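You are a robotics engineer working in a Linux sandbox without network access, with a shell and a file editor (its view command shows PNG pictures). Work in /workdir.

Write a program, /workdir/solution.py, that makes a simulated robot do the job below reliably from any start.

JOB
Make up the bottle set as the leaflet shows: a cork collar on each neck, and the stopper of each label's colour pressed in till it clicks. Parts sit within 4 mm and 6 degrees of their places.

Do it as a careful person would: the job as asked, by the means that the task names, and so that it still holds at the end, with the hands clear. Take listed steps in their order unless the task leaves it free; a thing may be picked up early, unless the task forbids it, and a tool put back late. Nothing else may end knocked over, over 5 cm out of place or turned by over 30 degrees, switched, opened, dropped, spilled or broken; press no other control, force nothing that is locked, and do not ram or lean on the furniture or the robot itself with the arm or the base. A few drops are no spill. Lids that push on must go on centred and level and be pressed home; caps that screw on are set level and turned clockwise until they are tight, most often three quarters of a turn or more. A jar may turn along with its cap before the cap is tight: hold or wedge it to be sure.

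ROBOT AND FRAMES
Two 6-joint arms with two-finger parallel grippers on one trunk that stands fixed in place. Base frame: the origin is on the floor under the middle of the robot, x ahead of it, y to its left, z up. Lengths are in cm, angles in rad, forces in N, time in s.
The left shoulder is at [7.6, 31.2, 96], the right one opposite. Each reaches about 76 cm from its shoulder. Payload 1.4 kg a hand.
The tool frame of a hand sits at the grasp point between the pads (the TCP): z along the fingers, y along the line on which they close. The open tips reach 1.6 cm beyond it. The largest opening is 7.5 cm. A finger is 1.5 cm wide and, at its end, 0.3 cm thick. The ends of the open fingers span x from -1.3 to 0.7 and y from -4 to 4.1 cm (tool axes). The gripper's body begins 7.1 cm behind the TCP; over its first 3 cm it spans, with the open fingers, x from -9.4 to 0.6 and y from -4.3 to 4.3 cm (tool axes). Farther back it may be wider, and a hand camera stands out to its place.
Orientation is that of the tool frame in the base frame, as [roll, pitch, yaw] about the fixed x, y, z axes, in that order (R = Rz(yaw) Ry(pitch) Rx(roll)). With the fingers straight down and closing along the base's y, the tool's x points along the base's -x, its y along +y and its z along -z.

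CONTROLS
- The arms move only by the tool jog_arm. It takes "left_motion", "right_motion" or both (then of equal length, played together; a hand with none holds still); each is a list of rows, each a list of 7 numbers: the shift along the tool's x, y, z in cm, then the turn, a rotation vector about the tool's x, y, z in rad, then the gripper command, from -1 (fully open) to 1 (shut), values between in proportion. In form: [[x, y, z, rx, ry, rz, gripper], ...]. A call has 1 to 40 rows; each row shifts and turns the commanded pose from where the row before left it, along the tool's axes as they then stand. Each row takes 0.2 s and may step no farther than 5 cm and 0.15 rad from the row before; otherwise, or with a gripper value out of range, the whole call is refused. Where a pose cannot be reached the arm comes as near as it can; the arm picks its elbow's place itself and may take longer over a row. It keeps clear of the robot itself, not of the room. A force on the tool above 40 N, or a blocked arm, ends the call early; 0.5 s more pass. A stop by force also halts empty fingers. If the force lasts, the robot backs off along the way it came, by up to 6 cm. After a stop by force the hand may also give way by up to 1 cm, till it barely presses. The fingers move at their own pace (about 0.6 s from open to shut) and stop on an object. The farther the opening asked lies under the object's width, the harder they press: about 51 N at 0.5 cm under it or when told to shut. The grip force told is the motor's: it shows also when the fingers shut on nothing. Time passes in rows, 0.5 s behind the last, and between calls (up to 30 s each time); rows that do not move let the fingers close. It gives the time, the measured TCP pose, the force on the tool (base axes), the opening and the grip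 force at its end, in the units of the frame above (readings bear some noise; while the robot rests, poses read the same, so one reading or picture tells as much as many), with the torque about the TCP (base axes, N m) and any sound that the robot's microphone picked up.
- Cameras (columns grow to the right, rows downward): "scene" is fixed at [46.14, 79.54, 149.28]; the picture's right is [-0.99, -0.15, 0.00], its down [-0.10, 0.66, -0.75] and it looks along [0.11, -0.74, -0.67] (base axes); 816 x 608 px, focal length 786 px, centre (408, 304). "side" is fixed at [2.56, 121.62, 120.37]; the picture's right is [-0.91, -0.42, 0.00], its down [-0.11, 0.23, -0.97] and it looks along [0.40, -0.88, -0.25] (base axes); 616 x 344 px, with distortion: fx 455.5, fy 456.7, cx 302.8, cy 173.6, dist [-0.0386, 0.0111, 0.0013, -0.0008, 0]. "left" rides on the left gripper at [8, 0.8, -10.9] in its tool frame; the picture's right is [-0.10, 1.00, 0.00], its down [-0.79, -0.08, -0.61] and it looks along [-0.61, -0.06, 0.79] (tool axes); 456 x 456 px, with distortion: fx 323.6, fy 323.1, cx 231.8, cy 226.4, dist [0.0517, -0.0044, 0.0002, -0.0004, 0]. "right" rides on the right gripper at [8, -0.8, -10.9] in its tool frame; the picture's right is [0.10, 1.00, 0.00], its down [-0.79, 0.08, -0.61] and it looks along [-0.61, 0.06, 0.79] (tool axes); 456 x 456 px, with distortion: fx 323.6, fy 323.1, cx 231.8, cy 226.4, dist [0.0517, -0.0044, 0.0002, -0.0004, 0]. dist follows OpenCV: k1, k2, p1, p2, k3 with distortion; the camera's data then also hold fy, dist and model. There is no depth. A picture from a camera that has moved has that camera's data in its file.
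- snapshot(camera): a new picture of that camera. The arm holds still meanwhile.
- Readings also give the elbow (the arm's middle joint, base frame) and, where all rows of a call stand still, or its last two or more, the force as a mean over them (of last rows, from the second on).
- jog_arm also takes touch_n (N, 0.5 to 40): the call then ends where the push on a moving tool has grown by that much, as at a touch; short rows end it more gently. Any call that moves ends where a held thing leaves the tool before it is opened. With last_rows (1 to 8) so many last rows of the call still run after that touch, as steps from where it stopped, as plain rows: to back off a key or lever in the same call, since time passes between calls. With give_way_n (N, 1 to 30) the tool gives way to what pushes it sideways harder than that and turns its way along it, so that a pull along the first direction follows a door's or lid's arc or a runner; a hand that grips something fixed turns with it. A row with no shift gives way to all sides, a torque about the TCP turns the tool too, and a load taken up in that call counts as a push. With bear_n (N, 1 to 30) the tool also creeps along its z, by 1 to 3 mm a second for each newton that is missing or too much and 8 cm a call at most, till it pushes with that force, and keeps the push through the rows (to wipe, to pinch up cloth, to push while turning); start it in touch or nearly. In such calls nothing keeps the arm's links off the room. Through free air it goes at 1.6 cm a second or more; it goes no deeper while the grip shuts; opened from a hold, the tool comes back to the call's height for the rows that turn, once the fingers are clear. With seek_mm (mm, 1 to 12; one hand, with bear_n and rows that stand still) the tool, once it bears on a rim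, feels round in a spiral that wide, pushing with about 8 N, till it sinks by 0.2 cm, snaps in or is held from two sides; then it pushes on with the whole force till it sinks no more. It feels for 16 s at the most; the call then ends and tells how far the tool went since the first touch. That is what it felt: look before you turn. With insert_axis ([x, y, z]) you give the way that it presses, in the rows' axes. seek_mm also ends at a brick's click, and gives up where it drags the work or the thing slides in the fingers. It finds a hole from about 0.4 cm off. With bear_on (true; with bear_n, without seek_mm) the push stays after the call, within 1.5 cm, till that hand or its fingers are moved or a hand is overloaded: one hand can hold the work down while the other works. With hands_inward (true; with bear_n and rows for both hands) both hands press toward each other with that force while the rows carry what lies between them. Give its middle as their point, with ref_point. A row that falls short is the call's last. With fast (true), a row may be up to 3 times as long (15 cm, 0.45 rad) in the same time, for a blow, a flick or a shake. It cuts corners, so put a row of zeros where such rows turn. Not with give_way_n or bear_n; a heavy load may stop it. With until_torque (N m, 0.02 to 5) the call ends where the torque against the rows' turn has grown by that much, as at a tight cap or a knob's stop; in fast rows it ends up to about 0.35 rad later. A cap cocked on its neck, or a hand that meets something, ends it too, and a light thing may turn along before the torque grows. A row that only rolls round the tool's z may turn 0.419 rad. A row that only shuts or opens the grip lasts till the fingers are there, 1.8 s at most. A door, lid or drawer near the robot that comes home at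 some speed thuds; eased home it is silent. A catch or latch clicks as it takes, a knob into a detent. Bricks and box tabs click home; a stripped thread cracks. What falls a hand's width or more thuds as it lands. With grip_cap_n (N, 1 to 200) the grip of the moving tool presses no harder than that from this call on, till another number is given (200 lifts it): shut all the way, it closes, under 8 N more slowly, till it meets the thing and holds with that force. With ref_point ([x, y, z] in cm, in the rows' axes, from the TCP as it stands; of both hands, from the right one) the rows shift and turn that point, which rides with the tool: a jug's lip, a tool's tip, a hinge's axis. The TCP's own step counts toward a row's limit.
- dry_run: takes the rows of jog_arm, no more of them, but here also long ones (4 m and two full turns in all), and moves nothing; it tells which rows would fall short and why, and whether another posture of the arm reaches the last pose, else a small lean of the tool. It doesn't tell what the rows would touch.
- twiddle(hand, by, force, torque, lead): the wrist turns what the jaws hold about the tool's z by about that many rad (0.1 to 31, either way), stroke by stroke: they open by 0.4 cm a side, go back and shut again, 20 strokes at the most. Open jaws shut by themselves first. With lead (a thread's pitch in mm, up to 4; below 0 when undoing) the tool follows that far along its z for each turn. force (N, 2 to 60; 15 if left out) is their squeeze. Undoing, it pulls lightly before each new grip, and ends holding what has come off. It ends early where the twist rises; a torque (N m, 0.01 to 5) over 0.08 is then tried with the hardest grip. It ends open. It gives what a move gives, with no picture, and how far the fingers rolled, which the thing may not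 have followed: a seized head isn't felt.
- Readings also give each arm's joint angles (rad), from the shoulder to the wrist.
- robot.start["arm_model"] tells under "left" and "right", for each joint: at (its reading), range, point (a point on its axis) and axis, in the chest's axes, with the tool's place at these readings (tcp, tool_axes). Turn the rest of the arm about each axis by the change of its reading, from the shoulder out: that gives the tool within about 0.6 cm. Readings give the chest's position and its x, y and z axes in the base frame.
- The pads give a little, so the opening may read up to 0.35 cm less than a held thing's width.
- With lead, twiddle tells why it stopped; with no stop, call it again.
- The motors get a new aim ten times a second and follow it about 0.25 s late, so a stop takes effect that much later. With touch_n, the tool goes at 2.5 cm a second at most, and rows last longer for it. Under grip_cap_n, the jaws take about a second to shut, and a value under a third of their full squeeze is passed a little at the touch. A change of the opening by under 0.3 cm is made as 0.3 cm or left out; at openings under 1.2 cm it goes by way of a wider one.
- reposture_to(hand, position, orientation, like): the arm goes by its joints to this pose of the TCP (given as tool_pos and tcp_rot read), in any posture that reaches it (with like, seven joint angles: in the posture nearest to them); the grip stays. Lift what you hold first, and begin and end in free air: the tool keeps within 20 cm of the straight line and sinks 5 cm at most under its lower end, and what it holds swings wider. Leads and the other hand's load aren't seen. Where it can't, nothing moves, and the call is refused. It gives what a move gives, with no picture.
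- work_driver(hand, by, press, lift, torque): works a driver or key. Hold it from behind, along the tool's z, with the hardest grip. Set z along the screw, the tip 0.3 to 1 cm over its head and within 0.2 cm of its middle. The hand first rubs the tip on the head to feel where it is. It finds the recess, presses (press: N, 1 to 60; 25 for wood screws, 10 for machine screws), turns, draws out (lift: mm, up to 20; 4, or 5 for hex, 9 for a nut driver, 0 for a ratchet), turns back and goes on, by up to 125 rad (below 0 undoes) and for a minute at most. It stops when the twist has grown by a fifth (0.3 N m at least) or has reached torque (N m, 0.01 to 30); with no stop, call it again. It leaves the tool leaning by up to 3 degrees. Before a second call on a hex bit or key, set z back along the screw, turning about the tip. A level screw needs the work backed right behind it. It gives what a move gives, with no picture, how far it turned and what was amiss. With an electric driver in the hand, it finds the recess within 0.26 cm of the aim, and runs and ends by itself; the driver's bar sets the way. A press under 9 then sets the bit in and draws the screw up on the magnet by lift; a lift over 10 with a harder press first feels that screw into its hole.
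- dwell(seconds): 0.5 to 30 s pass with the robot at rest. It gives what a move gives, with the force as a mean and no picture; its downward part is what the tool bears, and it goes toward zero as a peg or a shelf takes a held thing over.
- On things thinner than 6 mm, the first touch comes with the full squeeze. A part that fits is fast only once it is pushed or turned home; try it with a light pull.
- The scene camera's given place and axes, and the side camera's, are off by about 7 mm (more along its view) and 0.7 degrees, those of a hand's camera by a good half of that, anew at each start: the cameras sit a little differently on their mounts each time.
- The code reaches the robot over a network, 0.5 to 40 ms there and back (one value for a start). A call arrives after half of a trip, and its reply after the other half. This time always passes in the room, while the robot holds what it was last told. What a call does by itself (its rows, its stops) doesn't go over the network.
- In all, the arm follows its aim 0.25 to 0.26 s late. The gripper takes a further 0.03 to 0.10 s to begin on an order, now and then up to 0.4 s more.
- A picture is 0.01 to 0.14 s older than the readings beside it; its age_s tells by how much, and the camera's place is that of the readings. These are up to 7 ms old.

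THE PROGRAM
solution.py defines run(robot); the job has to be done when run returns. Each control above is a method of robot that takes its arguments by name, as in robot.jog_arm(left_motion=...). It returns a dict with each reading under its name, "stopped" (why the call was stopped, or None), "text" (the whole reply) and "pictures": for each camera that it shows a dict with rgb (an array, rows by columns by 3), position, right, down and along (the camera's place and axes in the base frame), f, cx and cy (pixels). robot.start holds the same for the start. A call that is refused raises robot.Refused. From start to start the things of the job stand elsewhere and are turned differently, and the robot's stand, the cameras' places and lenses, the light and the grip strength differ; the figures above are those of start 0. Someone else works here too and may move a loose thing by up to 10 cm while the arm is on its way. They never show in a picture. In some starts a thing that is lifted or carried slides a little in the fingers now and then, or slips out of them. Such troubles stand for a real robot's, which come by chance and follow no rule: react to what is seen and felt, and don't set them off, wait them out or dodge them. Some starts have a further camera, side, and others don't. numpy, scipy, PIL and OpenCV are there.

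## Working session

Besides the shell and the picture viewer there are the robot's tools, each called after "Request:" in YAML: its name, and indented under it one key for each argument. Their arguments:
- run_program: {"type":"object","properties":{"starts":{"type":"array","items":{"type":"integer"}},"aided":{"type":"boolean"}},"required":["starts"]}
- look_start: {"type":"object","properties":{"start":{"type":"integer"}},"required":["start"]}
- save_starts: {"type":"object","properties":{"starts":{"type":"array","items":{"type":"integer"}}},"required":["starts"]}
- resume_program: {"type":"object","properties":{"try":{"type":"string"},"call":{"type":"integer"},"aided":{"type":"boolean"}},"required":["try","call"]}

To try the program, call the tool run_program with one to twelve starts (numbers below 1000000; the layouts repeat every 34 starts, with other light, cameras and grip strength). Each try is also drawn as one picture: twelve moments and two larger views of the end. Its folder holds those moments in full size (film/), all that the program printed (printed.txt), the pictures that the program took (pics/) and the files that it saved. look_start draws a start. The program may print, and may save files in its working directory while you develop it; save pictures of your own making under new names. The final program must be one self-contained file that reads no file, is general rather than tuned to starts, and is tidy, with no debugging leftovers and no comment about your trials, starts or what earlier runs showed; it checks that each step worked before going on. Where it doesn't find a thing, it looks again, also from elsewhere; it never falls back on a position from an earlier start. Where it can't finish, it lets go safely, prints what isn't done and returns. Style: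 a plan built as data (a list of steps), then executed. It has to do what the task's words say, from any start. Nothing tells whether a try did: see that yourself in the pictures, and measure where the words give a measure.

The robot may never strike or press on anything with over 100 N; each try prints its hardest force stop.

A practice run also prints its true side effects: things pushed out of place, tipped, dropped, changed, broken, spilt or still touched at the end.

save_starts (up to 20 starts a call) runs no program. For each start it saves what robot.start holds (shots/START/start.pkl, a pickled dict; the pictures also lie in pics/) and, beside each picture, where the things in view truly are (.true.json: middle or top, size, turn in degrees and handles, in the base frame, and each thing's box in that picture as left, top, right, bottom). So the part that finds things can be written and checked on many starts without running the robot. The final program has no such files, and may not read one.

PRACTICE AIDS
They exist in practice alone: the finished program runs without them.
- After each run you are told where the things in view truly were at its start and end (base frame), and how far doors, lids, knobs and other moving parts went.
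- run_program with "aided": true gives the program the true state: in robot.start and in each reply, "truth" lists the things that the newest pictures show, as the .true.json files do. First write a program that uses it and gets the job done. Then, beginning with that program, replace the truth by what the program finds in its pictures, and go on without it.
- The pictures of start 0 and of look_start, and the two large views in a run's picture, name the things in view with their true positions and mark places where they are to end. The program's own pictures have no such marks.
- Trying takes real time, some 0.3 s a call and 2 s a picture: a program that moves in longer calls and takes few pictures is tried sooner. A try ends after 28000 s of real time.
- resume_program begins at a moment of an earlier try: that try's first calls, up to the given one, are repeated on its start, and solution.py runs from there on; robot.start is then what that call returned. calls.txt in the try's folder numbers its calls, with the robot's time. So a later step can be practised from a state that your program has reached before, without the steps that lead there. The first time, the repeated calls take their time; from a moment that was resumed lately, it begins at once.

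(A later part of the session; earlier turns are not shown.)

```bash
cd /workdir; cat src/6_arm.py
```

```text
# ------------------------------------------------------------------ arms

class Arm:
    """One arm with its hand and camera. Goals are true poses; friction and the load's weight are fed forward."""
    FRICTION = np.array([0.0063, 0.0072, 0.0068, 0.012, 0.0115, 0.0102])
    FRICTION_BY_LOAD = np.array([0.0, 0.0015, 0.0015, 0.005, 0.008, 0.0])
    DROOP = np.array([0.0, 0.002, 0.0027, 0.0, 0.0, 0.0])
    STIFFNESS = np.array([80.0, 80.0, 80.0, 20.0, 10.0, 10.0])
    LENS_AXES = np.array([[-0.0975, -0.787, -0.609], [0.995, -0.077, -0.060], [0.0, -0.612, 0.791]])
    BOTTLE_WEIGHT = 1.2

    def __init__(self, robot, belief, name):
        self.robot, self.name, self.side = robot, name, SIDES[name]
        self.linkage = Linkage(belief, self.side)
        mirror = np.array([[self.side, 1, 1], [1, self.side, self.side], [1, 1, 1]])
        mount = pose((8.0, 0.78 * self.side, -10.9), Rotation.from_matrix(self.LENS_AXES * mirror).as_matrix())
        self.camera = Frame(belief, self.linkage, mount, (0.27, 0.25, 0.36, 0.005, 0.005, 0.005))
        self.hand, self.links = Thing(belief, gripper(FULL_OPENING)), Thing(belief, Shape("arm", []))
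        self.hand.parent = self.linkage
        self.reply, self.opening, self.load = robot.start, FULL_OPENING, None
        self.joints = self.read_joints()
        self.assume_at_rest()
        self.direction, self.extra_friction, self.way_out = np.zeros(6, int), np.zeros(6), []
        self.synced = self.parked = self.heard_click = False
        self.take(robot.start)

    def read_joints(self):
        rotation = Rotation.from_euler("xyz", self.reply[f"{self.name}_tcp_rot"]).as_matrix()
        joints = backward(self.side, pose(self.reply[f"{self.name}_tool_pos"], rotation))
        return np.delete(self.reply[f"{self.name}_joint angles"], 2) if joints is None else joints

    def take(self, reply):
        self.reply, self.push = reply, reply[f"{self.name}_contact_force"][2]
        self.joints, self.width = self.read_joints(), reply[f"{self.name}_gripper_width"]
        self.heard_click |= any(line.startswith("heard") and ("snap" in line or "click" in line)
                                for line in reply["text"].splitlines())
        self.linkage.observe(self.joints, np.tanh((self.command - self.joints) / 0.004))
        self.hand.shape = gripper(self.width)
        self.links.shape = self.outline_links()

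    def outline_links(self):
        """The room that the links, the wrist's motor and the camera's rod take up."""
        _, points, directions = forward(self.side, self.joints)
        points = carry(self.linkage.mounting(), points)
        palm, lens = carry(self.pose(), [(-4.4, 0, -13), (9, 0, -12)])
        bones = [(a, b, 4.2) for a, b in itertools.pairwise([*points[1:], palm])]
        bones += [(points[4], points[4] + 6.5 * self.side * directions[4], 3.5), (palm, lens, 1.6)]
        cube = np.array(list(itertools.product((-1, 1), repeat=3)))
        return Shape("arm", [Hull([*(a + half * cube), *(b + half * cube)]) for a, b, half in bones])

    def pose(self):
        return self.linkage.pose()

    def holds(self, shape):
        return -0.7 < self.width - 2 * shape.radius < 0.35

    def rows(self, commands):
        """The rows for some joint commands, as finely as the robot takes them, and the commanded pose at their end."""
        rows, aim = [], self.aim
        for joints in commands:
            step = inverse(aim) @ forward(self.side, joints)[0]
            shift, twist = step[:3, 3].round(2), np.radians(np.degrees(turn_vector(step[:3, :3])).round(2))
            rows.append([*shift.tolist(), *twist.tolist(), 1 - 2 * self.opening / FULL_OPENING])
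            aim = aim @ pose(shift, turn(twist))
        return {f"{self.name}_motion": rows}, aim

    def assume_at_rest(self):
        """Takes the commanded pose to be the measured one."""
        self.command, self.aim = self.joints, forward(self.side, self.joints)[0]

    def passes(self, route):
        """Whether the robot would let the arm through these joint readings."""
        try:
            return "fall short" not in self.robot.dry_run(**self.rows(route)[0])["text"]
        except self.robot.Refused:
            return False

    def stride(self, start, end):
        """The share of a full row that a joint step takes."""
        step = inverse(forward(self.side, start)[0]) @ forward(self.side, end)[0]
        shift, twist = length(step[:3, 3]), length(turn_vector(step[:3, :3]))
        return max(shift / 4.5, twist / 0.13, np.abs(end - start).max() / 0.15)

    def play(self, goals):
        """Runs through joint commands, a row each unless the step is too long for one."""
        commands = [self.command]
        for goal in np.clip(goals, JOINT_LOW + 0.005, JOINT_HIGH - 0.005):
            commands += list(np.linspace(commands[-1], goal, int(self.stride(commands[-1], goal)) + 2)[1:])
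        for first in range(1, len(commands), 40):
            part = commands[first:first + 40]
            rows, aim = self.rows(part)
            reply = self.robot.jog_arm(**rows)
            self.command, self.aim = part[-1], aim
            self.take(reply)
            trouble = reply["stopped"] or ("it fell short" if "out of reach" in reply["text"] else None)
            if trouble:
                self.synced = False
                self.assume_at_rest()
            if self.load and not self.holds(self.load.shape):
                raise Setback(f"the {self.load.name} slipped from the {self.name} hand")
            if trouble:
                raise Obstruction(f"the {self.name} arm stopped: {trouble}")

    def sync(self):
        """Pins the robot's commanded pose down, which a stop of either arm leaves unknown."""
        tool = forward(self.side, self.joints)[0]
        angles = Rotation.from_matrix(tool[:3, :3]).as_euler("xyz")
        try:
            reply = self.robot.reposture_to(hand=self.name, position=tool[:3, 3].tolist(), orientation=angles.tolist(),
                                            like=np.insert(self.joints, 2, 0).tolist())
        except self.robot.Refused:
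            return
        self.synced = not reply["stopped"]
        self.assume_at_rest()
        self.take(reply)

    def levers(self, joints):
        """The joints' torques (N m) that push the tool down with one newton."""
        tool, points, directions = forward(self.side, joints)
        return -0.01 * np.cross(directions, tool[:3, 3] - points)[:, 2]

    def order(self, joints, direction=0):
        """The command that stops the joints at some readings if they come in a direction; 0 urges neither way."""
        weights = np.abs(gravity_torques(*forward(self.side, joints)))
        friction = self.FRICTION + self.FRICTION_BY_LOAD * weights + self.extra_friction
        weight = self.BOTTLE_WEIGHT if self.load and self.load.shape is BOTTLE else 0.0
        return joints + direction * friction - self.DROOP - weight * self.levers(joints) / self.STIFFNESS

    def follow(self, route, pace=0.8, free=True):
        """Moves through joint readings, easing in and out; moves in free air teach the friction."""
        route = np.array([self.joints, *route])
        marks = np.cumsum([0] + [self.stride(a, b) + 1e-6 for a, b in itertools.pairwise(route)])
        count = int(marks[-1] / pace) + 2
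        speeds = np.minimum(np.minimum(np.arange(count), np.arange(count)[::-1]) * 0.35 + 0.35, 1)
        places = np.cumsum(speeds) / speeds.sum() * marks[-1]
        commands, anchor = [self.command], self.joints.copy()
        for stop in np.array([np.interp(places, marks, column) for column in route.T]).T:
            moving = np.abs(stop - anchor) > 0.0008
            self.direction[moving], anchor[moving] = np.sign(stop - anchor)[moving], stop[moving]
            commands.append(np.where(moving, self.order(stop, self.direction), commands[-1]))
        self.play(commands[1:] + commands[-1:])
        if free and self.synced:
            travelled = np.abs(route[-1] - route[0]) > 0.03
            shortfall = self.direction * (route[-1] - self.joints).clip(-0.008, 0.008) * travelled
            self.extra_friction = (self.extra_friction + 0.15 * shortfall).clip(-0.004, 0.008)

    def straight(self, start, end):
        """Joint readings along the straight way between two poses."""
        shift, twist = end[:3, 3] - start[:3, 3], turn_vector(end[:3, :3] @ start[:3, :3].T)
        shares = np.linspace(0, 1, int(max(length(shift) / 2, length(twist) / 0.1)) + 2)[1:]
        route = [self.linkage.solve(pose(start[:3, 3] + k * shift, turn(k * twist) @ start[:3, :3]), self.direction)
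                 for k in shares]
        if any(joints is None or joint_margin(joints) < -0.02 for joints in route):
            raise Obstruction(f"the {self.name} arm cannot reach there")
        return route

    def glide(self, *goals, pace=0.55, free=True):
        """Moves in straight lines through poses."""
        legs = [self.straight(a, b) for a, b in itertools.pairwise([self.pose(), *goals])]
        self.follow([joints for leg in legs for joints in leg], pace, free)

    def crossing(self, point, goal):
        """How far a point in the tool's frame misses a goal if the shoulder alone lowers it, and the slopes of that."""
        point = carry(self.pose(), point)
        slopes = twists_at(point, self.linkage.joint_motions())[:3]
        flatten = np.c_[np.eye(2), -slopes[:2, 1] / slopes[2, 1]]
        return flatten @ (point - goal), flatten @ slopes

    def line_up(self, point, goal, tolerance):
        """Trims the first joint and the wrist, each with a short run-up, till the point would come down on the goal."""
        trim = np.zeros(6)
        for _ in range(6):
            miss, slopes = self.crossing(point, goal)
            steps = np.zeros(6)
            steps[[0, 3]] = np.linalg.solve(slopes[:, [0, 3]], -miss)
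            chosen = np.abs(steps) * length(slopes.T) > tolerance
            if not chosen.any():
                return
            wanted, self.direction[chosen] = self.joints + steps.clip(-0.04, 0.04), 1
            resting = np.r_[self.command[0], self.order(self.joints)[1:]]
            run_up = np.where(chosen, self.order(wanted, -1) - 0.012, resting)
            arrival = np.where(chosen, self.order(wanted, 1) + trim, resting)
            self.play([run_up, run_up, (run_up + arrival) / 2, arrival, arrival])
            trim += 0.6 * chosen * (wanted - self.joints)

    def sink(self, point, height):
        """Lowers a point in the tool's frame to a height by the shoulder alone; friction holds the other joints."""
        point, shoulder = carry(self.pose(), point), np.eye(6)[1]
        start = self.order(self.joints, shoulder)
        step = (height - point[2]) / twists_at(point, self.linkage.joint_motions())[2, 1]
        start[0], self.direction[1] = (start[0] + self.command[0]) / 2, 1
        self.play([start + shoulder * step * share for share in (0, 0.2, 0.4, 0.6, 0.8, 1, 1)])

    def lean_to(self, command):
        self.play([*np.linspace(self.command, command, 4)[1:], command])

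    def press(self, forces, enough=lambda: False):
        """Pushes straight down, harder and harder till it is enough, then lets up; the hand keeps its place."""
        start, rest, trim = (self.command + self.order(self.joints)) / 2, self.joints, np.zeros(6)
        slopes = twists_at(self.pose()[:3, 3], self.linkage.joint_motions())[:2]
        for force in forces:
            torques = force * self.levers(rest)
            self.lean_to(start + trim + torques * (1 / self.STIFFNESS + Linkage.YIELD[0]))
            if enough() or self.push > 32:
                break
            drift = slopes @ (self.joints - rest - torques * Linkage.YIELD[0])
            trim[[0, 3]] -= np.linalg.solve(slopes[:, [0, 3]], drift).clip((-0.005, -0.03), (0.005, 0.03))
        self.lean_to(start)

    def ease(self):
        """Takes all push off the hand."""
        for _ in range(3):
            self.lean_to(self.joints - self.DROOP)
            if abs(self.push) < 8:
                return

    def set_opening(self, opening):
        self.opening = min(opening, FULL_OPENING)
        self.play([self.command] * 3)

    def withdraw(self):
        """Leaves the work by the way that was planned for it."""
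        while self.way_out and self.way_out[0][2, 3] < self.pose()[2, 3] + 0.2:
            self.way_out.pop(0)
        if self.way_out:
            first, *rest = self.way_out
            straight_up = shifted(self.pose(), Z * (first[2, 3] - self.pose()[2, 3]))
            self.glide(straight_up if rest else first, *rest)
        self.way_out = []
```

```bash
cd /workdir; cat src/9_job.py
```

```text
# ------------------------------------------------------------------ the job

@dataclass(eq=False)
class Step:
    """Puts a part into its seat, which is given as the place of its foot in the frame of its base."""
    stage: int
    words: str
    part: Thing
    base: Thing
    seat: tuple
    clicks: bool = False
    needs: list = field(default_factory=list)

    def rim(self):
        """How far the mouth of the seat lies over the seat."""
        return self.base.shape.height - self.seat[2]

    def spot(self):
        return Spot(self.base.pose() @ pose(self.seat), self.rim() + 0.8, self.base)

    def offset(self):
        """Where the part's foot is, from its seat."""
        return carry(inverse(self.base.pose()), self.part.position()) - self.seat

    def done(self):
        if self.part.parent is not self.base:
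            return False
        lean = length(self.part.local()[:2, 2]) * self.part.shape.height
        return self.part.clicked if self.clicks else lean < 0.8 and self.offset()[2] < 0.35

    def due(self):
        return not self.done() and all(need.done() for need in self.needs)


@dataclass(eq=False)
class Fetch:
    """Brings a part from the end of the arms' reach to a handy place, before bottles in the stand bar the way."""
    words: str
    part: Thing
    stage, base = 0, None

    def spot(self):
        return None

    def due(self):
        distance = min(length((self.part.position() - arm_root(side))[:2]) for side in SIDES.values())
        return self.part.sightings > 0 and not isinstance(self.part.parent, Thing) and distance > 66


def make_plan(scene):
    """The leaflet's steps: bottles from the far end of the stand on, then collars, then stoppers."""
    holes = carry(scene.stand.pose(), np.outer(HOLES, X))
    collars = sorted(scene.collars, key=lambda collar: collar.position()[1])
    ranks = np.argsort(np.argsort(holes[:, 1]))
    plan = [Fetch(f"bring the {part.name} nearer", part) for part in scene.collars + scene.stoppers]
    for index in np.argsort(-length(holes - arm_root(1))):
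        bottle, collar, stopper = scene.bottles[index], collars[ranks[index]], scene.stoppers[index]
        stand_up = Step(1, f"stand the {bottle.name} in its hole", bottle, scene.stand, (HOLES[index], 0, 0.8))
        slip_on = Step(2, f"put a collar on the {bottle.name}", collar, bottle, (0, 0, 7.8), needs=[stand_up])
        press_in = Step(3, f"press the {stopper.name} into the {bottle.name}", stopper, bottle, (0, 0, 9.3),
                        clicks=True, needs=[stand_up, slip_on])
        plan += [stand_up, slip_on, press_in]
    return sorted(plan, key=lambda step: step.stage)


class Job:
    """Carries out steps with the arms, checking each move against pictures and readings."""
    AIMS = ((0, 0), (0, 0), (-0.22, 0), (0.22, 0), (0, 0.18), (0, -0.18))  # outward and across, for each try
    SEATED_DOUBTS = {BOTTLE: (0.06, 0.06, 0.03, 0.003, 0.003, 0), COLLAR: (0.08, 0.08, 0.08, 0.01, 0.01, 0),
                     STOPPER: (0.02, 0.02, 0.04, 0.003, 0.003, 0)}
    SWEEP = ((25, 55), (55, 50), (62, 22), (55, -5), (30, 0), (27, 28))  # for the left arm; the right one mirrors it
    ROUNDS, ATTEMPTS, MOVES, SECONDS = 3, 7, 6, 2500

    def __init__(self, robot):
        self.scene = Scene(robot)
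        self.arms, self.belief = self.scene.arms, self.scene.belief
        self.failed, self.barred = [], []

    # moving about

    def lookout(self, arm, heading, radius, height, pitch):
        """A high pose that faces a heading; the arm swings outward only as far as the room is known to be free."""
        room = self.scene.width(arm.side) - abs(arm_root(arm.side)[1]) - 4
        swing = arm.side * min(arm.side * heading, np.arcsin(min(room / (radius + 14), 1)))
        place = arm_root(arm.side) * (1, 1, 0) + (radius * np.cos(swing), radius * np.sin(swing), height)
        return pose(place, tool_rotation(heading, pitch))

    @staticmethod
    def outline_of(arm):
        """Balls that stand for the open hand and what it holds."""
        held = [part_balls(arm.load.shape, arm.load.local())] if arm.load else []
        return np.vstack([hand_balls(FULL_OPENING), *held])

    def route(self, arm, goal):
        """Joint readings that lead to a high pose above the things, drawn in as far as the leaflet requires."""
        balls = self.outline_of(arm)
        tall = Obstacles(thing for thing in self.scene.obstacles() if thing.shape in (LEAFLET, KEEP_OUT))
        end, drawn_in = arm.linkage.solve(goal), arm.linkage.solve(self.lookout(arm, 0, 25, 104, 0.3))
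        if end is None:
            raise Obstruction(f"the {arm.name} arm cannot reach there")
        routes = []
        for pull in (0.0, 0.4, 1.0):
            route, gap = [], np.inf
            for share in np.linspace(0, 1, 13)[1:-1]:
                joints = arm.joints + share * (end - arm.joints)
                joints[1:4] += pull * min(1, 3 * share, 3 - 3 * share) * (drawn_in - joints)[1:4]
                tool = arm.linkage.pose_at(joints)
                joints[1] -= max(0, CEILING - 0.5 - lowest(balls, tool)) / length(tool[:2, 3] - arm_root(arm.side)[:2])
                gap = min(gap, tall.gap(carry(arm.linkage.pose_at(joints), balls[:, :3]), balls[:, 3]))
                route.append(joints)
            routes.append((min(gap, 2.5) - 0.2 * pull, route + [end]))
        return max(routes, key=lambda option: option[0])[1]

    def travel(self, arm, goal):
        self.clear_for(arm)
        arm.sync()
        arm.parked = False
        arm.follow(self.route(arm, goal))

    def clear_for(self, worker):
        """Parks the other arms at the sides."""
        for arm in self.arms:
            if arm is not worker and not arm.parked:
                arm.sync()
                arm.follow(self.route(arm, self.lookout(arm, 0.6 * arm.side, 18, 103, 0.17)))
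                arm.parked = True

    # looking

    def look_from(self, arm=None, goal=None):
        """Takes a picture with a hand's camera from a pose, or else of the whole table with the arms out of the way."""
        try:
            self.clear_for(arm)
            if arm and not arm.passes(self.route(arm, goal)):
                return
            if arm:
                self.travel(arm, goal)
        except Obstruction as obstruction:
            print(f"on the way to a look: {obstruction}")
        self.scene.look(arm.name if arm else "scene")

    def look_at(self, target, arm, swing=0.0, radius=None):
        """Points a hand's camera at a place on the table and takes a picture."""
        way = target[:2] - arm_root(arm.side)[:2]
        heading = np.clip(np.arctan2(way[1], way[0]) + swing, -1.3, 1.3)
        radius = radius or np.clip(length(way) - 17, 18, 42)
        self.look_from(arm, self.lookout(arm, heading, radius, 104, np.interp(length(way), (40, 60), (0.18, 0.3))))

    def nearest_first(self, place):
        return sorted(self.arms, key=lambda arm: length(place[:2] - arm_root(arm.side)[:2]))

    def views_of(self, thing):
        """Targets, arms and swings for looking round a thing's last place, then all over the table if it is gone."""
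        last, from_afar = thing.position()[:2], (np.zeros(2), None, 0.0)
        near, far = self.nearest_first(last)
        views = [(last, near, 0.0), from_afar, (last, far, 0.0), (last, near, 0.3), (last, near, -0.3)]
        sweep = [(np.array([x, y * arm.side]), arm, 0.0) for arm in (near, far) for x, y in self.SWEEP]
        return (views if last.any() else [from_afar]) + ([] if thing.sightings else sweep)

    def locate(self, thing):
        """Looks from more and more places till a thing has been seen from two; tells whether its place is known."""
        taken = []
        while (thing.missed or thing.sightings < (1 if thing.shape is LEAFLET else 2)) and len(taken) < 20:
            if len(taken) == 4 and thing.missed and thing.shape.walls and not thing.parent:
                thing.lose()
            fresh = [view for view in self.views_of(thing)
                     if not any(view[1:] == old[1:] and length(view[0] - old[0]) < 6 for old in taken)]
            if not fresh:
                break
            self.scene.thorough = bool(taken)
            taken.append(fresh[0])
            target, arm, swing = fresh[0]
            if arm:
                self.look_at(target, arm, swing)
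            else:
                self.look_from()
        self.scene.thorough = False
        return thing.sightings > 0 and not thing.missed

    def survey(self):
        """Finds all things, and the front of the stand."""
        scene = self.scene
        self.look_from()
        for arm, heading in itertools.product(self.arms, (-0.6, 0.25)):
            self.look_from(arm, self.lookout(arm, heading * arm.side, 22, 106, 0.35))
        for thing in scene.things:
            self.locate(thing)
        if not scene.stand.sightings:
            raise Setback("the stand is nowhere to be seen")
        for radius, arm in itertools.product((18, 30), self.arms):
            if scene.plate_evidence < 0.3:
                self.look_at(scene.stand.position(), arm, radius=radius)
        if scene.plate_evidence < 0.05:
            raise Setback("the front of the stand cannot be told")

    def check(self, arm, thing):
        """Takes a picture with a hand's camera; the work goes on only if all is as it was planned for."""
        for moved in self.scene.look(arm.name):
            nearby = length((moved.position() - arm.pose()[:3, 3])[:2]) < 25
            if nearby or moved is thing or (thing and thing.rides(moved)):
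                raise Setback(f"the {moved.name} is not where it was")
        for needed in self.scene.things:
            if needed.missed and thing and (needed is thing or thing.rides(needed)):
                raise Setback(f"the {needed.name} is not to be seen")

    # handling

    def holder_of(self, part):
        return next((arm for arm in self.arms if arm.load is part), None)

    def way_to_work(self, visit):
        arm = visit.arm
        return (self.route(arm, visit.perch) + arm.straight(visit.perch, visit.lifted)
                + arm.straight(visit.lifted, visit.work()))

    def next_visit(self, step, to_table=False):
        """The first visit of the best next move of a step's part that the robot can follow."""
        part, goal = step.part, step.spot()
        choices = [(1,) if to_table else (0, 1), (2,)] if self.holder_of(part) else [(0, 1, 2)]
        for tiers, margins in itertools.product(choices, MARGINS):
            seated = goal and part.parent is step.base
            start = Spot(part.pose(), goal.rise, step.base) if seated else Spot(part.pose(), leans=margins.leans)
            for _ in range(5):
                planner = Planner(self.arms, self.scene.obstacles(), part, margins, self.barred)
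                visits = planner.next_visits(None if planner.holder else start, goal, self.scene.free_places(), tiers)
                if not visits:
                    break
                arm = visits[0].arm
                self.clear_for(arm)
                refused = [visit for visit in visits if not arm.passes(self.way_to_work(visit))]
                if not refused:
                    return visits[0]
                self.barred += refused
        raise DeadEnd(f"no hand has a way for the {part.name}")

    def come_to(self, visit, thing):
        self.travel(visit.arm, visit.perch)
        self.check(visit.arm, thing)
        visit.arm.way_out = [visit.lifted, visit.perch]

    def grip(self, part, visit):
        arm = visit.arm

        def work(height=0.0):
            return shifted(part.pose() @ visit.spin @ inverse(visit.hold), Z * height)

        if not part.parent:
            self.belief.loosen(part.block, slack(part.shape, part.pose(), 0.0, 0.15))
        arm.opening = visit.opening
        self.come_to(visit, part)
        arm.glide(work(visit.spot.rise), work(0.5))
        self.check(arm, part)
        for _ in range(3):
            arm.glide(work(), free=False)
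            error = length((carry(arm.pose(), PINCH) - carry(work(), PINCH)) * (0.55, 0.55, 1))
            if error < 0.27:
                break
        if error > 0.6:
            raise Obstruction(f"the hand did not get down to the {part.name}")
        arm.set_opening(0)
        if not arm.holds(part.shape):
            arm.set_opening(visit.opening)
            part.missed = True
            raise Setback(f"the fingers did not close on the {part.name}")
        seen = inverse(arm.pose()) @ part.pose()
        pinch = carry(seen, Z * GRIP_HEIGHT[part.shape.name]) * (1, 0, 1)
        hold = hold_for(part.shape, np.arctan2(-seen[0, 2], -seen[2, 2]), pinch=pinch)
        part.attach(arm.linkage, hold, (0.1, 0.04, 0.06, 0.008, 0.02, 0))
        off_middle = np.sqrt(max(0, part.shape.radius ** 2 - (arm.width / 2 + 0.08) ** 2))
        self.belief.loosen(part.block, off_middle * np.c_[np.r_[0.7 * hold[:3, 0], 0, 0, 0], np.r_[0, 0, 0, 0.2 * Y]])
        arm.load, part.sightings = part, max(part.sightings, 2)

    def let_go(self, visit, base, place, doubts, clicked=False):
        arm, part = visit.arm, visit.arm.load
        part.attach(base, place, doubts)
        arm.load, part.missed, part.clicked = None, False, clicked
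        arm.ease()
        arm.set_opening(visit.opening)

    def set_down(self, part, visit):
        """Leaves the part on the table, to be taken again in another way."""
        arm, place = visit.arm, visit.spot.place @ visit.spin

        def work(height):
            return shifted(place @ inverse(part.local()), Z * (height + visit.drop))

        self.come_to(visit, None)
        arm.glide(work(1.2), work(0.7))
        self.check(arm, None)
        arm.glide(work(-0.15), free=False)
        arm.press([2])
        place[:2, 3] = part.position()[:2]
        self.let_go(visit, None, place, slack(part.shape, place, 0.3, 0.1))

    def jostle(self, base):
        """Allows for what a touch may have done to the stand and to a bottle in it."""
        self.belief.loosen(self.scene.stand.block, (0.06, 0.06, 0, 0, 0, 0.004))
        if base.shape is BOTTLE:
            self.belief.loosen(base.block, (0.04, 0.04, 0, 0.002, 0.002, 0))

    def enter(self, step, visit):
        """Brings the held part into the mouth of its seat, trying afresh where it lands on the rim."""
        arm, part, rim = visit.arm, step.part, step.rim()
        self.come_to(visit, step.base)
        for outward, across in self.AIMS:
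            arm.glide(*(self.over_seat(step, visit, rim + height) for height in (1.8, 0.8)))
            self.check(arm, step.base)
            mouth = carry(step.base.pose(), step.seat + Z * rim)
            away = unit((mouth - arm_root(arm.side)) * (1, 1, 0))
            mouth += (outward + 0.03) * away + across * np.cross(Z, away)
            arm.line_up(part.local()[:3, 3], mouth, 0.12 if part.shape is BOTTLE else 0.07)
            arm.sink(part.local()[:3, 3], mouth[2] - 1.3)
            if step.offset()[2] > rim - 0.5:
                arm.lean_to(arm.command + 2.5 * arm.levers(arm.joints) / arm.STIFFNESS)
            self.jostle(step.base)
            if step.offset()[2] < rim - 0.5:
                return
            arm.ease()
            arm.linkage.doubt()
        raise Misfit(f"the {part.name} does not find its way in")

    @staticmethod
    def over_seat(step, visit, height):
        """The tool's pose that holds the part at a height over its seat."""
        return shifted(step.spot().place, Z * height) @ visit.spin @ inverse(step.part.local())

    def seat(self, step, visit):
        """Lowers the held part into its seat, presses it home and lets go."""
        arm, part = visit.arm, step.part
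        arm.glide(self.over_seat(step, visit, -0.1), pace=0.25, free=False)
        try:
            if step.clicks:
                arm.press(range(6, 48, 5), lambda: arm.heard_click)
            else:
                arm.press((4, 8, 12, 16), lambda: step.offset()[2] < 0.25)
        except Setback:
            if not arm.heard_click:
                raise
        self.jostle(step.base)
        if not (arm.heard_click if step.clicks else step.offset()[2] < 0.5):
            raise Setback(f"the {part.name} does not go home")
        self.let_go(visit, step.base, pose(step.seat), self.SEATED_DOUBTS[part.shape], arm.heard_click)

    def recover(self, step, setback):
        """Brings the hands up after a setback, and notes where a part that has left them may be."""
        print(f"{step.words}: {setback}")
        for arm in self.arms:
            for _ in range(4):
                if arm.load and not arm.holds(arm.load.shape):
                    over_seat = step.base and arm.load is step.part and length(step.offset()[:2]) < 1.0
                    arm.load.lose()
                    if over_seat:
                        step.part.attach(step.base, pose(step.seat), (0.1, 0.1, 0.3, 0.03, 0.03, 0))
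                        step.part.sightings = 1
                    arm.load, arm.opening = None, max(arm.width, 2 * arm.load.shape.radius + 0.8)
                try:
                    arm.set_opening(0 if arm.load else arm.opening)
                    arm.withdraw()
                    break
                except Setback:
                    continue

    def attempt(self, step):
        """Makes one move after another till the step is done."""
        for _ in range(self.MOVES):
            for thing in filter(None, (self.scene.stand, step.base, step.part)):
                if not self.holder_of(thing) and not self.locate(thing):
                    raise DeadEnd(f"the {thing.name} is nowhere to be seen")
            if step.due():
                self.pay(self.next_visit(step), step)
            if not step.due():
                return

    def pay(self, visit, step):
        """Takes, seats or sets down the part; a visit that stops the arm or fails twice is not tried again."""
        arm = visit.arm
        arm.heard_click = False
        try:
            if not arm.load:
                self.grip(step.part, visit)
            elif visit.spot.base:
                self.enter(step, visit)
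            else:
                self.set_down(step.part, visit)
            if visit.spot.base:
                self.seat(step, visit)
            arm.withdraw()
        except Setback as setback:
            if isinstance(setback, Obstruction) or any(visit.resembles(other) for other in self.failed):
                self.barred.append(visit)
            self.failed.append(visit)
            raise
        self.scene.look(arm.name)

    def abandon(self, arm):
        """Lowers a part as far as there is room under the hand, and lets go of it."""
        part, top, balls = arm.load, arm.pose(), self.outline_of(arm)
        obstacles = Obstacles(thing for thing in self.scene.obstacles() if thing is not part)
        depths = np.arange(lowest(balls, top) - TABLE_HEIGHT - 0.2, 0, -0.5)
        ends = (shifted(top, -Z * depth) for depth in depths)
        arm.way_out = [top]
        arm.glide(next((end for end in ends if obstacles.sweep(balls, top, end) > 0.3), top), free=False)
        part.lose()
        arm.load = None
        arm.set_opening(FULL_OPENING)
        arm.withdraw()

    def empty_hand(self, step):
        """Sets a step's part down on the table if a hand still holds it."""
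        stuck = False
        for count in range(self.ATTEMPTS):
            arm = self.holder_of(step.part)
            if not arm:
                return
            try:
                if stuck:
                    self.abandon(arm)
                else:
                    self.pay(self.next_visit(step, to_table=True), step)
            except Setback as setback:
                self.recover(step, setback)
                stuck = isinstance(setback, DeadEnd) or count >= self.ATTEMPTS - 3

    def pursue(self, step):
        """Works on a step till it is done or has failed too often; the hands end empty."""
        for _ in range(self.ATTEMPTS):
            if not step.due() or self.overdue():
                break
            try:
                self.attempt(step)
            except Setback as setback:
                self.recover(step, setback)
                if isinstance(setback, DeadEnd):
                    break
                if isinstance(setback, Misfit):
                    self.empty_hand(step)
        self.empty_hand(step)

    def overdue(self):
        return max(arm.reply["t"] for arm in self.arms) > self.SECONDS

    def review(self, plan):
        """Looks at the stand; a step whose part has left its seat is due again."""
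        stand = self.scene.stand
        self.look_at(stand.position(), self.nearest_first(stand.position())[0])
        for step in plan:
            if step.base and step.done() and self.locate(stand):
                self.locate(step.part)

    def execute(self, plan):
        for stage in sorted({step.stage for step in plan}):
            steps = [step for step in plan if step.stage == stage or (step.base and step.stage < stage)]
            for _ in range(self.ROUNDS):
                if not any(step.due() for step in steps) or self.overdue():
                    break
                self.failed, self.barred = [], []
                for step in steps:
                    self.pursue(step)
                self.review(steps)


def run(robot):
    job, plan = Job(robot), []
    try:
        job.survey()
        plan = make_plan(job.scene)
        job.execute(plan)
        job.clear_for(None)
    except Setback as setback:
        print("stopped:", setback)
    for words in [step.words for step in plan if step.base and not step.done()] if plan else ["the whole job"]:
        print("not done:", words)
```

```bash
cd /workdir; cat src/7_planning.py src/8_scene.py
```

```text
# ------------------------------------------------------------------ planning

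CEILING = TABLE_HEIGHT + 16.0
PITCHES = sorted(np.radians(np.r_[-60:50:5, 47.5, 50:62, 70:151:10, -150:-69:10]), key=lambda pitch: abs(pitch - 0.25))
SPINS = [pose(rotation=turn(Z * angle)) for angle in np.radians(np.arange(0, 360, 10))]
PINCH, EYE = np.array([0.0, 0.0, 0.9]), np.array([8.0, 0.0, -10.9])  # in the tool's frame
GRIP_HEIGHT = {"bottle": 5.4, "collar": 0.95, "stopper": 2.8}
RELAY_COST = 2.5


@dataclass
class Margins:
    """How much room a grip has; the later ones of the list are for parts that are hemmed in or far away."""
    play: float  # of the open fingers round the part
    gap: float  # between the hand and other things
    table: float  # between the hand's body and the table
    elbow: float  # its least bend
    ahead: float = 0.0  # of the part's axis beyond the pinch
    leans: tuple = (0.0,)  # of the hand to either side, as it takes the part
    drop: float = 0.0  # of a part that cannot be set right down


MARGINS = (
    Margins(2.2, 0.3, 0.8, 0.5),
    Margins(1.2, 0.3, 0.5, 0.42),
    Margins(2.2, 0.3, 0.3, 0.42, leans=(-0.5, -0.35, 0.35, 0.5)),
    Margins(1.0, 0.0, 0.25, 0.42, ahead=0.4),
    Margins(2.0, 0.1, 0.2, 0.35, ahead=0.2, leans=(-0.55, -0.42, 0.42, 0.55)),
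    Margins(1.0, 0.2, 0.2, 0.42, ahead=0.9, drop=0.5),
    Margins(0.8, 0.2, 0.2, 0.38, ahead=1.3, drop=1.5),
    Margins(0.8, -0.15, 0.1, 0.35, ahead=0.4, drop=1.5),
    Margins(0.8, 0.0, 0.1, 0.35, ahead=1.7, drop=1.5),
)


def hold_for(shape, pitch, ahead=0.0, pinch=PINCH):
    """The pose in the tool's frame of a round part that is gripped at a pitch to its axis."""
    rotation = tool_rotation(0, pitch).T
    return pose(pinch + rotation @ (ahead, 0, -GRIP_HEIGHT[shape.name]), rotation)


def hand_balls(opening):
    """Centres and radii of balls that stand for the hand, in the tool's frame."""
    balls = []
    for z, sign in itertools.product((1.4, 0.4, -0.6, -1.6, -3, -4.4, -5.8, -7.1), (1, -1)):
        back, thick = np.interp(-z, (-1.6, 0, 7.1), (-0.5, -1.9, -8)), np.interp(-z, (-1.4, 1.3, 7.1), (0.3, 0.7, 3.1))
        balls += [(x, sign * (opening / 2 + y), z, 0) for x in (0.7, back / 2, back) for y in (0, thick)]
    balls += [(x, y, -8.3, 1.5) for x in (-8, -5.6, -3.2, -0.8) for y in (-3.2, 0, 3.2)]
    balls += [(-4.4, 0, z, 3) for z in (-12, -15, -18)] + [(-9.5, 0, -19.5, 4)]
    balls += [(x, 0, -12.5, 1.1) for x in (0, 2, 4, 6)]
    camera = ((7.7, -11.85), (9, -10.85), (10, -12.15), (8.7, -13.15))
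    balls += [(x, y, z, 0.4) for x, z in camera for y in (-1.7, 0, 1.7)]
    return np.array(balls)


def part_balls(shape, hold):
    """The same for a part whose pose in the tool's frame is hold."""
    points = np.vstack([ring(solid.radius + 0.05, z, count=10)[0] for solid in shape.solids
                        for z in np.linspace(solid.low, solid.high, 2 + int((solid.high - solid.low) / 3))])
    return np.c_[carry(hold, points), np.zeros(len(points))]


def lowest(balls, tool):
    return (balls[:, :3] @ tool[2, :3] - balls[:, 3]).min() + tool[2, 3]


class Obstacles:
    """Things as they are believed to stand, for measuring gaps to them."""

    def __init__(self, things):
        self.entries = [(thing, inverse(thing.pose()), thing.position()) for thing in things]

    def gap(self, centres, radii, skip=None):
        least = np.inf
        for thing, back, position in self.entries:
            extent = thing.shape.radius + 3 + (thing.shape.height if back[2, 2] < 0.9 else 0)
            near = length(centres[:, :2] - position[:2]) - radii < extent
            if thing is not skip and near.any():
                least = min(least, (thing.shape.distance(carry(back, centres[near])) - radii[near]).min())
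        return least

    def sweep(self, balls, start, end, skip=None):
        """The least gap of balls on a straight way."""
        shift = end[:3, 3] - start[:3, 3]
        centres = carry(start, balls[:, :3]) + np.linspace(0, 1, int(length(shift) / 1.2) + 2)[:, None, None] * shift
        return self.gap(centres.reshape(-1, 3), np.tile(balls[:, 3], len(centres)), skip)

    def hide(self, target, eye, base):
        """Whether anything but the base and what it bears stands between the eye and a target."""
        return any(thing.shape.hides(carry(back, [target]), carry(back, eye), 0.4).any()
                   for thing, back, _ in self.entries if not base or not (thing is base or thing.rides(base)))


@dataclass(eq=False)
class Spot:
    """A pose for a part, how far it must rise from there to be free, and what it sits in or on."""
    place: np.ndarray
    rise: float = 1.2
    base: Thing = None
    leans: tuple = (0.0,)


@dataclass
class Visit:
    """A way for a hand down to a spot: from the perch to the lifted pose, then straight down to its work."""
    arm: Arm
    spot: Spot
    spin: np.ndarray
    hold: np.ndarray
    opening: float
    cost: float = 0.0
    drop: float = 0.0
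    lifted: np.ndarray = None
    perch: np.ndarray = None

    def work(self):
        return shifted(self.spot.place @ self.spin @ inverse(self.hold), Z * self.drop)

    def resembles(self, other):
        step = inverse(self.work()) @ other.work()
        return self.arm is other.arm and length(step[:3, 3]) < 2 and length(turn_vector(step[:3, :3])) < 0.3


class Planner:
    """Rates ways of taking and placing one part."""

    def __init__(self, arms, things, part, margins, barred=()):
        self.part, self.margins, self.barred = part, margins, barred
        self.arms = [arm for arm in arms if arm.load in (None, part)]
        self.obstacles = Obstacles(thing for thing in things if thing is not part and not thing.rides(part))
        self.opening = 2 * part.shape.radius + margins.play
        self.hand = hand_balls(self.opening)
        self.body = self.hand[self.hand[:, 2] < -3]
        self.holder = next((arm for arm in arms if arm.load is part), None)
        self.successor = Planner(arms, things, part, replace(margins, ahead=0.0), barred) if margins.ahead else None
        self.visits = {}

    def posture_cost(self, arm, tool):
        joints = arm.linkage.solve(tool)
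        if joints is None or joint_margin(joints) < 0.06 or joints[2] < self.margins.elbow or abs(joints[0]) > 1.9:
            return np.inf
        return (max(0, 0.2 - joint_margin(joints)) * 8 + max(0, 0.9 - joints[2]) * 4
                + 0.5 * (joints[4] - np.pi / 2) ** 2 + 0.1 * joints[5] ** 2)

    def complete(self, visit):
        """Adds the best way out, and the cost of tight gaps and of a blocked view; false if there is none."""
        arm, work, base, obstacles = visit.arm, visit.work(), visit.spot.base, self.obstacles
        lifted = visit.lifted = shifted(work, Z * visit.spot.rise)
        points = forward(arm.side, arm.linkage.solve(work))[1]
        forearm = np.linspace(points[2], points[4], 8)
        gap = min(obstacles.sweep(self.hand, work, lifted), obstacles.gap(forearm, np.full(8, 4.0)))
        if gap < self.margins.gap or any(visit.resembles(other) for other in self.barred):
            return False
        held, target = part_balls(self.part.shape, visit.hold), carry(visit.spot.place, Z * self.part.shape.height / 2)
        climb = max(CEILING - lowest(np.vstack([self.hand, held]), lifted), 3.0)
        back, inward = -work[:3, 2], unit((arm_root(arm.side) - target) * (1, 1, 0))
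        ways = []
        for penalty, way in ((0, back), (0.15, Z + back), (0.3, Z), (0.4, Z + 0.35 * inward + back / 2)):
            perch = shifted(lifted, way * climb / way[2])
            posture = max(self.posture_cost(arm, place) for place in (lifted, perch))
            if np.isfinite(posture):
                tight = min(gap, obstacles.sweep(self.hand, lifted, perch),
                            obstacles.sweep(held, lifted, perch, base) + 0.3)
                blocked = np.mean([obstacles.hide(target, carry(place, EYE), base) for place in (lifted, perch)])
                if tight >= self.margins.gap:
                    ways.append((penalty + 0.3 * posture + 1.5 * max(0, 1.8 - tight) ** 2 + 1.5 * blocked, perch))
                    if tight > 1.8 and not blocked:
                        break
        if ways:
            extra, visit.perch = min(ways, key=lambda option: option[0])
            visit.cost += extra
        return bool(ways)

    def best_visit(self, arm, spot, hold, drop=0.0):
        """The best workable visit to a spot with the part held so, if there is one."""
        if spot.base and length(carry(inverse(hold), PINCH)[:2]) > 0.85:
            return None
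        options, best, bound = [], None, np.inf
        grip = pose(Z * GRIP_HEIGHT[self.part.shape.name])
        leans = [grip @ pose(rotation=turn(X * lean)) @ inverse(grip) for lean in spot.leans]
        for lean, spin in itertools.product(leans, SPINS):
            visit = Visit(arm, spot, spin @ lean, hold, self.opening)
            work = visit.work()
            room = min(lowest(self.hand, work) + 0.1, lowest(self.body, work) - self.margins.table) - TABLE_HEIGHT
            if work[2, 2] < -0.45 and abs(work[2, 1]) < 0.55 and room > -drop:
                visit.drop = max(0.0, -room)
                visit.cost = self.posture_cost(arm, visit.work()) + 4 * (abs(work[2, 1]) + visit.drop)
                options.append(visit)
        for visit in sorted(options, key=lambda option: option.cost):
            if visit.cost < bound - 0.15 and self.complete(visit) and visit.cost < bound:
                best, bound = visit, visit.cost
        return best

    def visit(self, arm, spot, pitch):
        if (arm, spot, pitch) not in self.visits:
            head_down = abs(pitch) > 2.2
            hold = hold_for(self.part.shape, pitch, self.margins.ahead, PINCH + 0.4 * Z * head_down)
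            self.visits[arm, spot, pitch] = self.best_visit(arm, spot, hold)
        return self.visits[arm, spot, pitch]

    def transfer(self, start, goal, bound=np.inf):
        """The cost and the visits of the cheapest way from start to goal in one grip; no start means from the hand."""
        if start is None:
            placing = self.best_visit(self.holder, goal, self.part.local(), self.margins.drop)
            return (placing.cost, [placing]) if placing and placing.cost < bound else (np.inf, [])
        best = []
        for pitch, arm in itertools.product(PITCHES, self.arms):
            cost = (5 if goal.base else 1) * min(abs(pitch - 0.25), 1.3) ** 2
            for spot in (goal, start) if goal.base else (start, goal):
                visit = self.visit(arm, spot, pitch) if cost < bound - 0.15 else None
                cost += visit.cost if visit else np.inf
            if cost < bound:
                bound, best = cost, [self.visit(arm, start, pitch), self.visit(arm, goal, pitch)]
        return (bound if best else np.inf), best

    def stations(self, goal, places, tier):
        """Where the part may go next, each with its toll and the later move that it must allow.

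        Tier 0 is the goal, tier 1 are standing rests, and tier 2 lying ones, for a part that has to be turned over.
        """
        if tier == 0:
            return [(0.0, goal, None)] if goal else []
        shape = self.part.shape
        room = np.array([shape.radius if tier == 1 else shape.height / 2 + 1])
        free = [place for place in places if self.obstacles.gap(np.array([[*place, TABLE_HEIGHT + 1]]), room) > 2.5]
        rests = [Spot(shape.resting(0, 0, place)) for place in free[:12 if tier == 1 else 4]]
        if tier == 1:
            return [(RELAY_COST + 0.03 * rank, rest, goal and (rest, goal)) for rank, rest in enumerate(rests)]
        stations = []
        for rest, heading in itertools.product(rests, np.radians(np.arange(0, 360, 45))):
            lying, tipped = (Spot(shape.resting(tilt, heading, rest.place[:2, 3])) for tilt in (shape.tilts[1], 1.8))
            stations += [(2 * RELAY_COST, lying, (lying, rest)), (2 * RELAY_COST + 1, tipped, (lying, rest))]
        return stations

    def next_visits(self, start, goal, places, tiers):
        """The visits of the best next move: a taking and a placing, or a placing alone for a part in a hand."""
        if start and not any(self.visit(arm, start, pitch) for pitch in PITCHES for arm in self.arms):
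            return []
        least, best = np.inf, []
        for tier in tiers:
            if least < (0, RELAY_COST + 1, np.inf)[tier]:
                break
            for toll, spot, later in self.stations(goal, places, tier):
                cost, visits = self.transfer(start, spot, least - toll)
                if visits and later:
                    cost += (self.successor or self).transfer(*later, least - toll - cost)[0]
                if toll + cost < least:
                    least, best = toll + cost, visits
        return best


# ------------------------------------------------------------------ the scene

SET = (("green", "red"), ("brown", "black"), ("blue", "white"), ("clear", "yellow"))  # glass and label, from the left


class Scene:
    """All that is known of the table, kept up to date from pictures."""

    def __init__(self, robot):
        self.robot, self.belief = robot, Belief()
        belief, pictures = self.belief, robot.start["pictures"]
        self.arms = [Arm(robot, belief, name) for name in SIDES]
        fixed = pictures["scene"]
        axes = Rotation.from_matrix(np.c_[fixed["right"], fixed["down"], fixed["along"]]).as_matrix()
        self.cameras = {arm.name: arm.camera for arm in self.arms}
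        self.cameras["scene"] = Frame(belief, None, pose(fixed["position"], axes), [0.7] * 3 + [0.01] * 3)
        self.trunk, self.keep_out = Thing(belief, TRUNK), Thing(belief, KEEP_OUT)
        self.leaflet = Thing(belief, LEAFLET, paints=("ink", "white"))
        self.stand = Thing(belief, STAND, paints=("dark wood", "hollow", "table"))
        self.holder = Thing(belief, HOLDER, paints=("pale wood", "hollow", "table"))
        self.bottles = [Thing(belief, BOTTLE, glass, (label, glass)) for glass, label in SET]
        self.stoppers = [Thing(belief, STOPPER, label, (label, "cork")) for _, label in SET]
        self.collars = [Thing(belief, COLLAR, "cork", ("cork",)) for _ in SET]
        for kind in (self.bottles, self.stoppers):
            for thing in kind:
                thing.rivals = [other.paints for other in kind if other is not thing]
        self.things = [self.stand, self.holder, self.leaflet, *self.bottles, *self.stoppers, *self.collars]
        self.plate_evidence, self.thorough, self.footprints = 0.0, False, []
        for arm in self.arms:
            track(Picture(pictures[arm.name], arm.camera), [arm.hand], [])

    def known(self):
        return [thing for thing in self.things if thing.sightings]

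    def obstacles(self):
        return self.known() + [self.keep_out]

    def blockers(self, picture):
        links = [arm.links for arm in self.arms if arm.camera is not picture.camera]
        return self.known() + [self.trunk] + [arm.hand for arm in self.arms] + links

    def look(self, camera):
        """Takes a picture and brings the belief up to date; returns the things that turned up in a new place."""
        picture = Picture(self.robot.snapshot(camera=camera)["pictures"][camera], self.cameras[camera])
        for arm in self.arms:
            if arm.load and arm.name == camera:
                self.watch_load(picture, arm)
        loads = [arm.load for arm in self.arms]
        standing = [thing for thing in self.known() if thing not in (self.leaflet, *loads)]
        merits = {thing: self.verdict(picture, trace) for thing, trace in self.follow(picture, standing).items()}
        merits = {thing: float(merit) for thing, merit in merits.items() if merit is not None}
        for thing, merit in merits.items():
            thing.missed = merit < 0.18
            thing.sightings += merit > 0.3 and length(picture.camera.position() - thing.found_from) > 3
            if thing.sightings > 1:
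                thing.mirages = []
            elif thing.missed:
                thing.lose()
        turned_up = []
        for thing in self.things:
            doubtful = not thing.sightings or thing.missed or (merits.get(thing, 1) < 0.45 and not thing.parent)
            if doubtful and thing not in loads and self.search(picture, thing, merits.get(thing, 0)):
                turned_up.append(thing)
        self.footprints += [thing.position()[:2] for thing in merits if thing.sightings == 2 and thing.parent is None]
        if self.stand.sightings and not self.stand.missed:
            self.read_plate(picture)
        return turned_up

    def verdict(self, picture, trace):
        """How well a picture bears out a thing's place and colours, or None where it cannot tell."""
        thing, familiar = trace.thing, trace.thing.sightings >= 2
        near = length(picture.camera.position() - thing.middle()) < 25
        if trace.share < 0.5 or not (near or steep(picture, thing.middle())):
            return trace.support if familiar and trace.share > 0.25 and trace.support > 0.55 else None
        if trace.end_on and (thing.shape is BOTTLE or (familiar and trace.support < 0.45)):
            return trace.support if trace.support < 0.1 or (familiar and trace.support > 0.45) else None
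        paint = paint_match(picture, thing, self.blockers(picture))
        return trace.support * (max(paint, trace.support) if familiar else paint)

    def follow(self, picture, things):
        """Tracks the things; where they are off, it tries if doubting the arm or their seating explains that."""
        belief, linkage = self.belief, picture.camera.parent

        def agreement(traces, witnesses):
            heard = [traces[thing] for thing in witnesses if thing in traces and not traces[thing].end_on]
            shares = np.array([trace.share for trace in heard])
            return shares @ [trace.support for trace in heard] / shares.sum() if shares.sum() > 0.25 else np.nan

        prior = belief.mean.copy(), belief.cov.copy()
        traces = track(picture, things, self.blockers(picture))
        outcome, suspects = (belief.mean, belief.cov), [(linkage, things)] if linkage else []
        suspects += [(thing, [thing] + [rider for rider in things if rider.rides(thing)])
                     for thing in traces if thing.parent]
        for suspect, witnesses in suspects:
            before = agreement(traces, witnesses)
            if before < 0.5:
                belief.mean, belief.cov = prior[0].copy(), prior[1].copy()
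                suspect.doubt()
                retried = track(picture, things, self.blockers(picture))
                if agreement(retried, witnesses) > max(0.58, before + 0.2):
                    return retried
                belief.mean, belief.cov = outcome
        return traces

    def watch_load(self, picture, arm):
        """Finds how the part now sits between the fingers, where it may have slid."""
        part, down = arm.load, -arm.pose()[2, :3]
        swing = np.r_[np.cross(Y, part.local()[:3, 3] - PINCH), Y]
        for slide, angle in ((0.08, 0.012), (0.6, 0.15)):
            causes = np.c_[np.r_[down * slide, 0, 0, 0], np.r_[X * slide / 3, 0, 0, 0], swing * angle]
            self.belief.loosen(part.block, causes)
            trace = track(picture, [part], self.blockers(picture)).get(part)
            part.missed = trace is None or trace.support < 0.4
            if not part.missed:
                return

    def search(self, picture, thing, merit_now):
        """Looks for a thing that is not where it was; tells whether it turned up somewhere else."""
        shape, known = thing.shape, thing.sightings or thing.missed
        blockers = [other for other in self.blockers(picture)
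                    if other is not thing and (other.parent or not other.missed)]
        tilts = shape.tilts + shape.slants if known else shape.tilts if self.thorough else shape.tilts[:1]
        merit, place = find(picture, thing, blockers, tilts, 15.0 if thing.sightings else np.inf)
        if merit < max(0.6 if thing.parent else 0.36 if self.thorough else 0.45, merit_now + 0.15):
            return False
        step = inverse(thing.pose()) @ place
        if thing.parent and length(step[:2, 3]) < 2 * shape.radius:
            return False
        moved = not thing.sightings or length(step[:3, 3]) > 0.7 or step[2, 2] < 0.95
        doubts = slack(shape, place, 5.0, 0.3) if thing is not self.leaflet else (5, 5, 1, 0.04, 0.04, 0.3)
        if moved:
            thing.last_sure = thing.pose() if thing.sightings > 1 else thing.last_sure
            thing.sightings, thing.found_from = 1, picture.camera.position()
        thing.attach(None, place, doubts)
        thing.missed = False
        drop = fit(self.belief, [Trace(picture, thing, blockers + [thing])], self.belief.mean.copy(), (2, 2))[0]
        self.belief.cov = self.belief.cov - drop
        if thing is self.stand and moved:
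            self.plate_evidence = min(self.plate_evidence, 0.1)
        return moved

    def read_plate(self, picture):
        """Weighs which long side of the stand bears the brass plate, and keeps that side toward the stand's -y."""
        place, eye, blockers = self.stand.pose(), picture.camera.position(), self.blockers(picture)
        for sign in (1, -1):
            middle, ends = (carry(place, [(x, -3.85 * sign, z) for x in xs for z in (1.1, 1.5, 1.9)])
                            for xs in ((-4, -3, -1.5, 0, 1.5, 3, 4), (-12, -9, -7, 7, 9, 12)))
            middle, ends = (points[picture.covers(points) & ~hidden(points, eye, blockers, self.stand)]
                            for points in (middle, ends))
            squareness = -sign * unit(eye - place[:3, 3]) @ place[:3, 1]
            if len(middle) >= 9 and len(ends) >= 6 and squareness > 0.2:
                brass = picture.likeness("brass", middle).mean() - picture.likeness("brass", ends).mean()
                self.plate_evidence += sign * (brass - 0.2) * min(1, squareness / 0.4)
        if self.plate_evidence < 0:
            self.stand.home, self.plate_evidence = self.stand.home @ HALF_TURN, -self.plate_evidence

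    def width(self, side):
        """How far out to one side the room is known to be free: over the robot's platform and round the things."""
        return max([44.0] + [side * y + 10 for _, y in self.footprints])

    def free_places(self):
        """Places that must be on the table, because they lie amid things that stood on it; the handiest come first."""
        planes, grid = ConvexHull(self.footprints).equations, table_grid(5.0)[:, :2]
        grid = grid[(grid @ planes[:, :2].T + planes[:, 2]).max(1) < -1.5]
        return grid[np.argsort(length((grid - (38, 0)) * (1, 1.3)))]
```

Request:
look_start:
  start: 91

```text
t: 0.0
left_tool_pos: [27.13, 44.42, 98.5]
left_tcp_rot: [3.14, -0.016, -3.131]
left_contact_force: [-0.4, 0.1, -0.6]
left_torque: [0.0, -0.03, 0.0]
left_gripper_width: 7.51
left_grasp_force: 0.1
left_joint angles: [-0.511, 0.093, 0.0, 1.712, 1.349, 1.581, -0.501]
left_elbow: [9.89, 32.21, 122.3]
right_tool_pos: [30.12, -14.1, 100.36]
right_tcp_rot: [3.13, 0.002, -3.131]
right_contact_force: [0.5, 0.1, -0.7]
right_torque: [0.02, 0.01, 0.0]
right_gripper_width: 7.51
right_grasp_force: 0.0
right_joint angles: [0.504, 0.206, 0.0, 1.503, 1.424, 1.56, 0.494]
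right_elbow: [12.5, -26.4, 121.79]
chest position: [-0.0, -0.0, 96.0]
chest axes: [[1.0, 0.0, 0.0], [0.0, 1.0, 0.0], [0.0, 0.0, 1.0]]
pictures: runs/029_start91/pics/000_scene.png, runs/029_start91/pics/000_right.png, runs/029_start91/pics/000_left.png, runs/029_start91/pics/000_side.png
```

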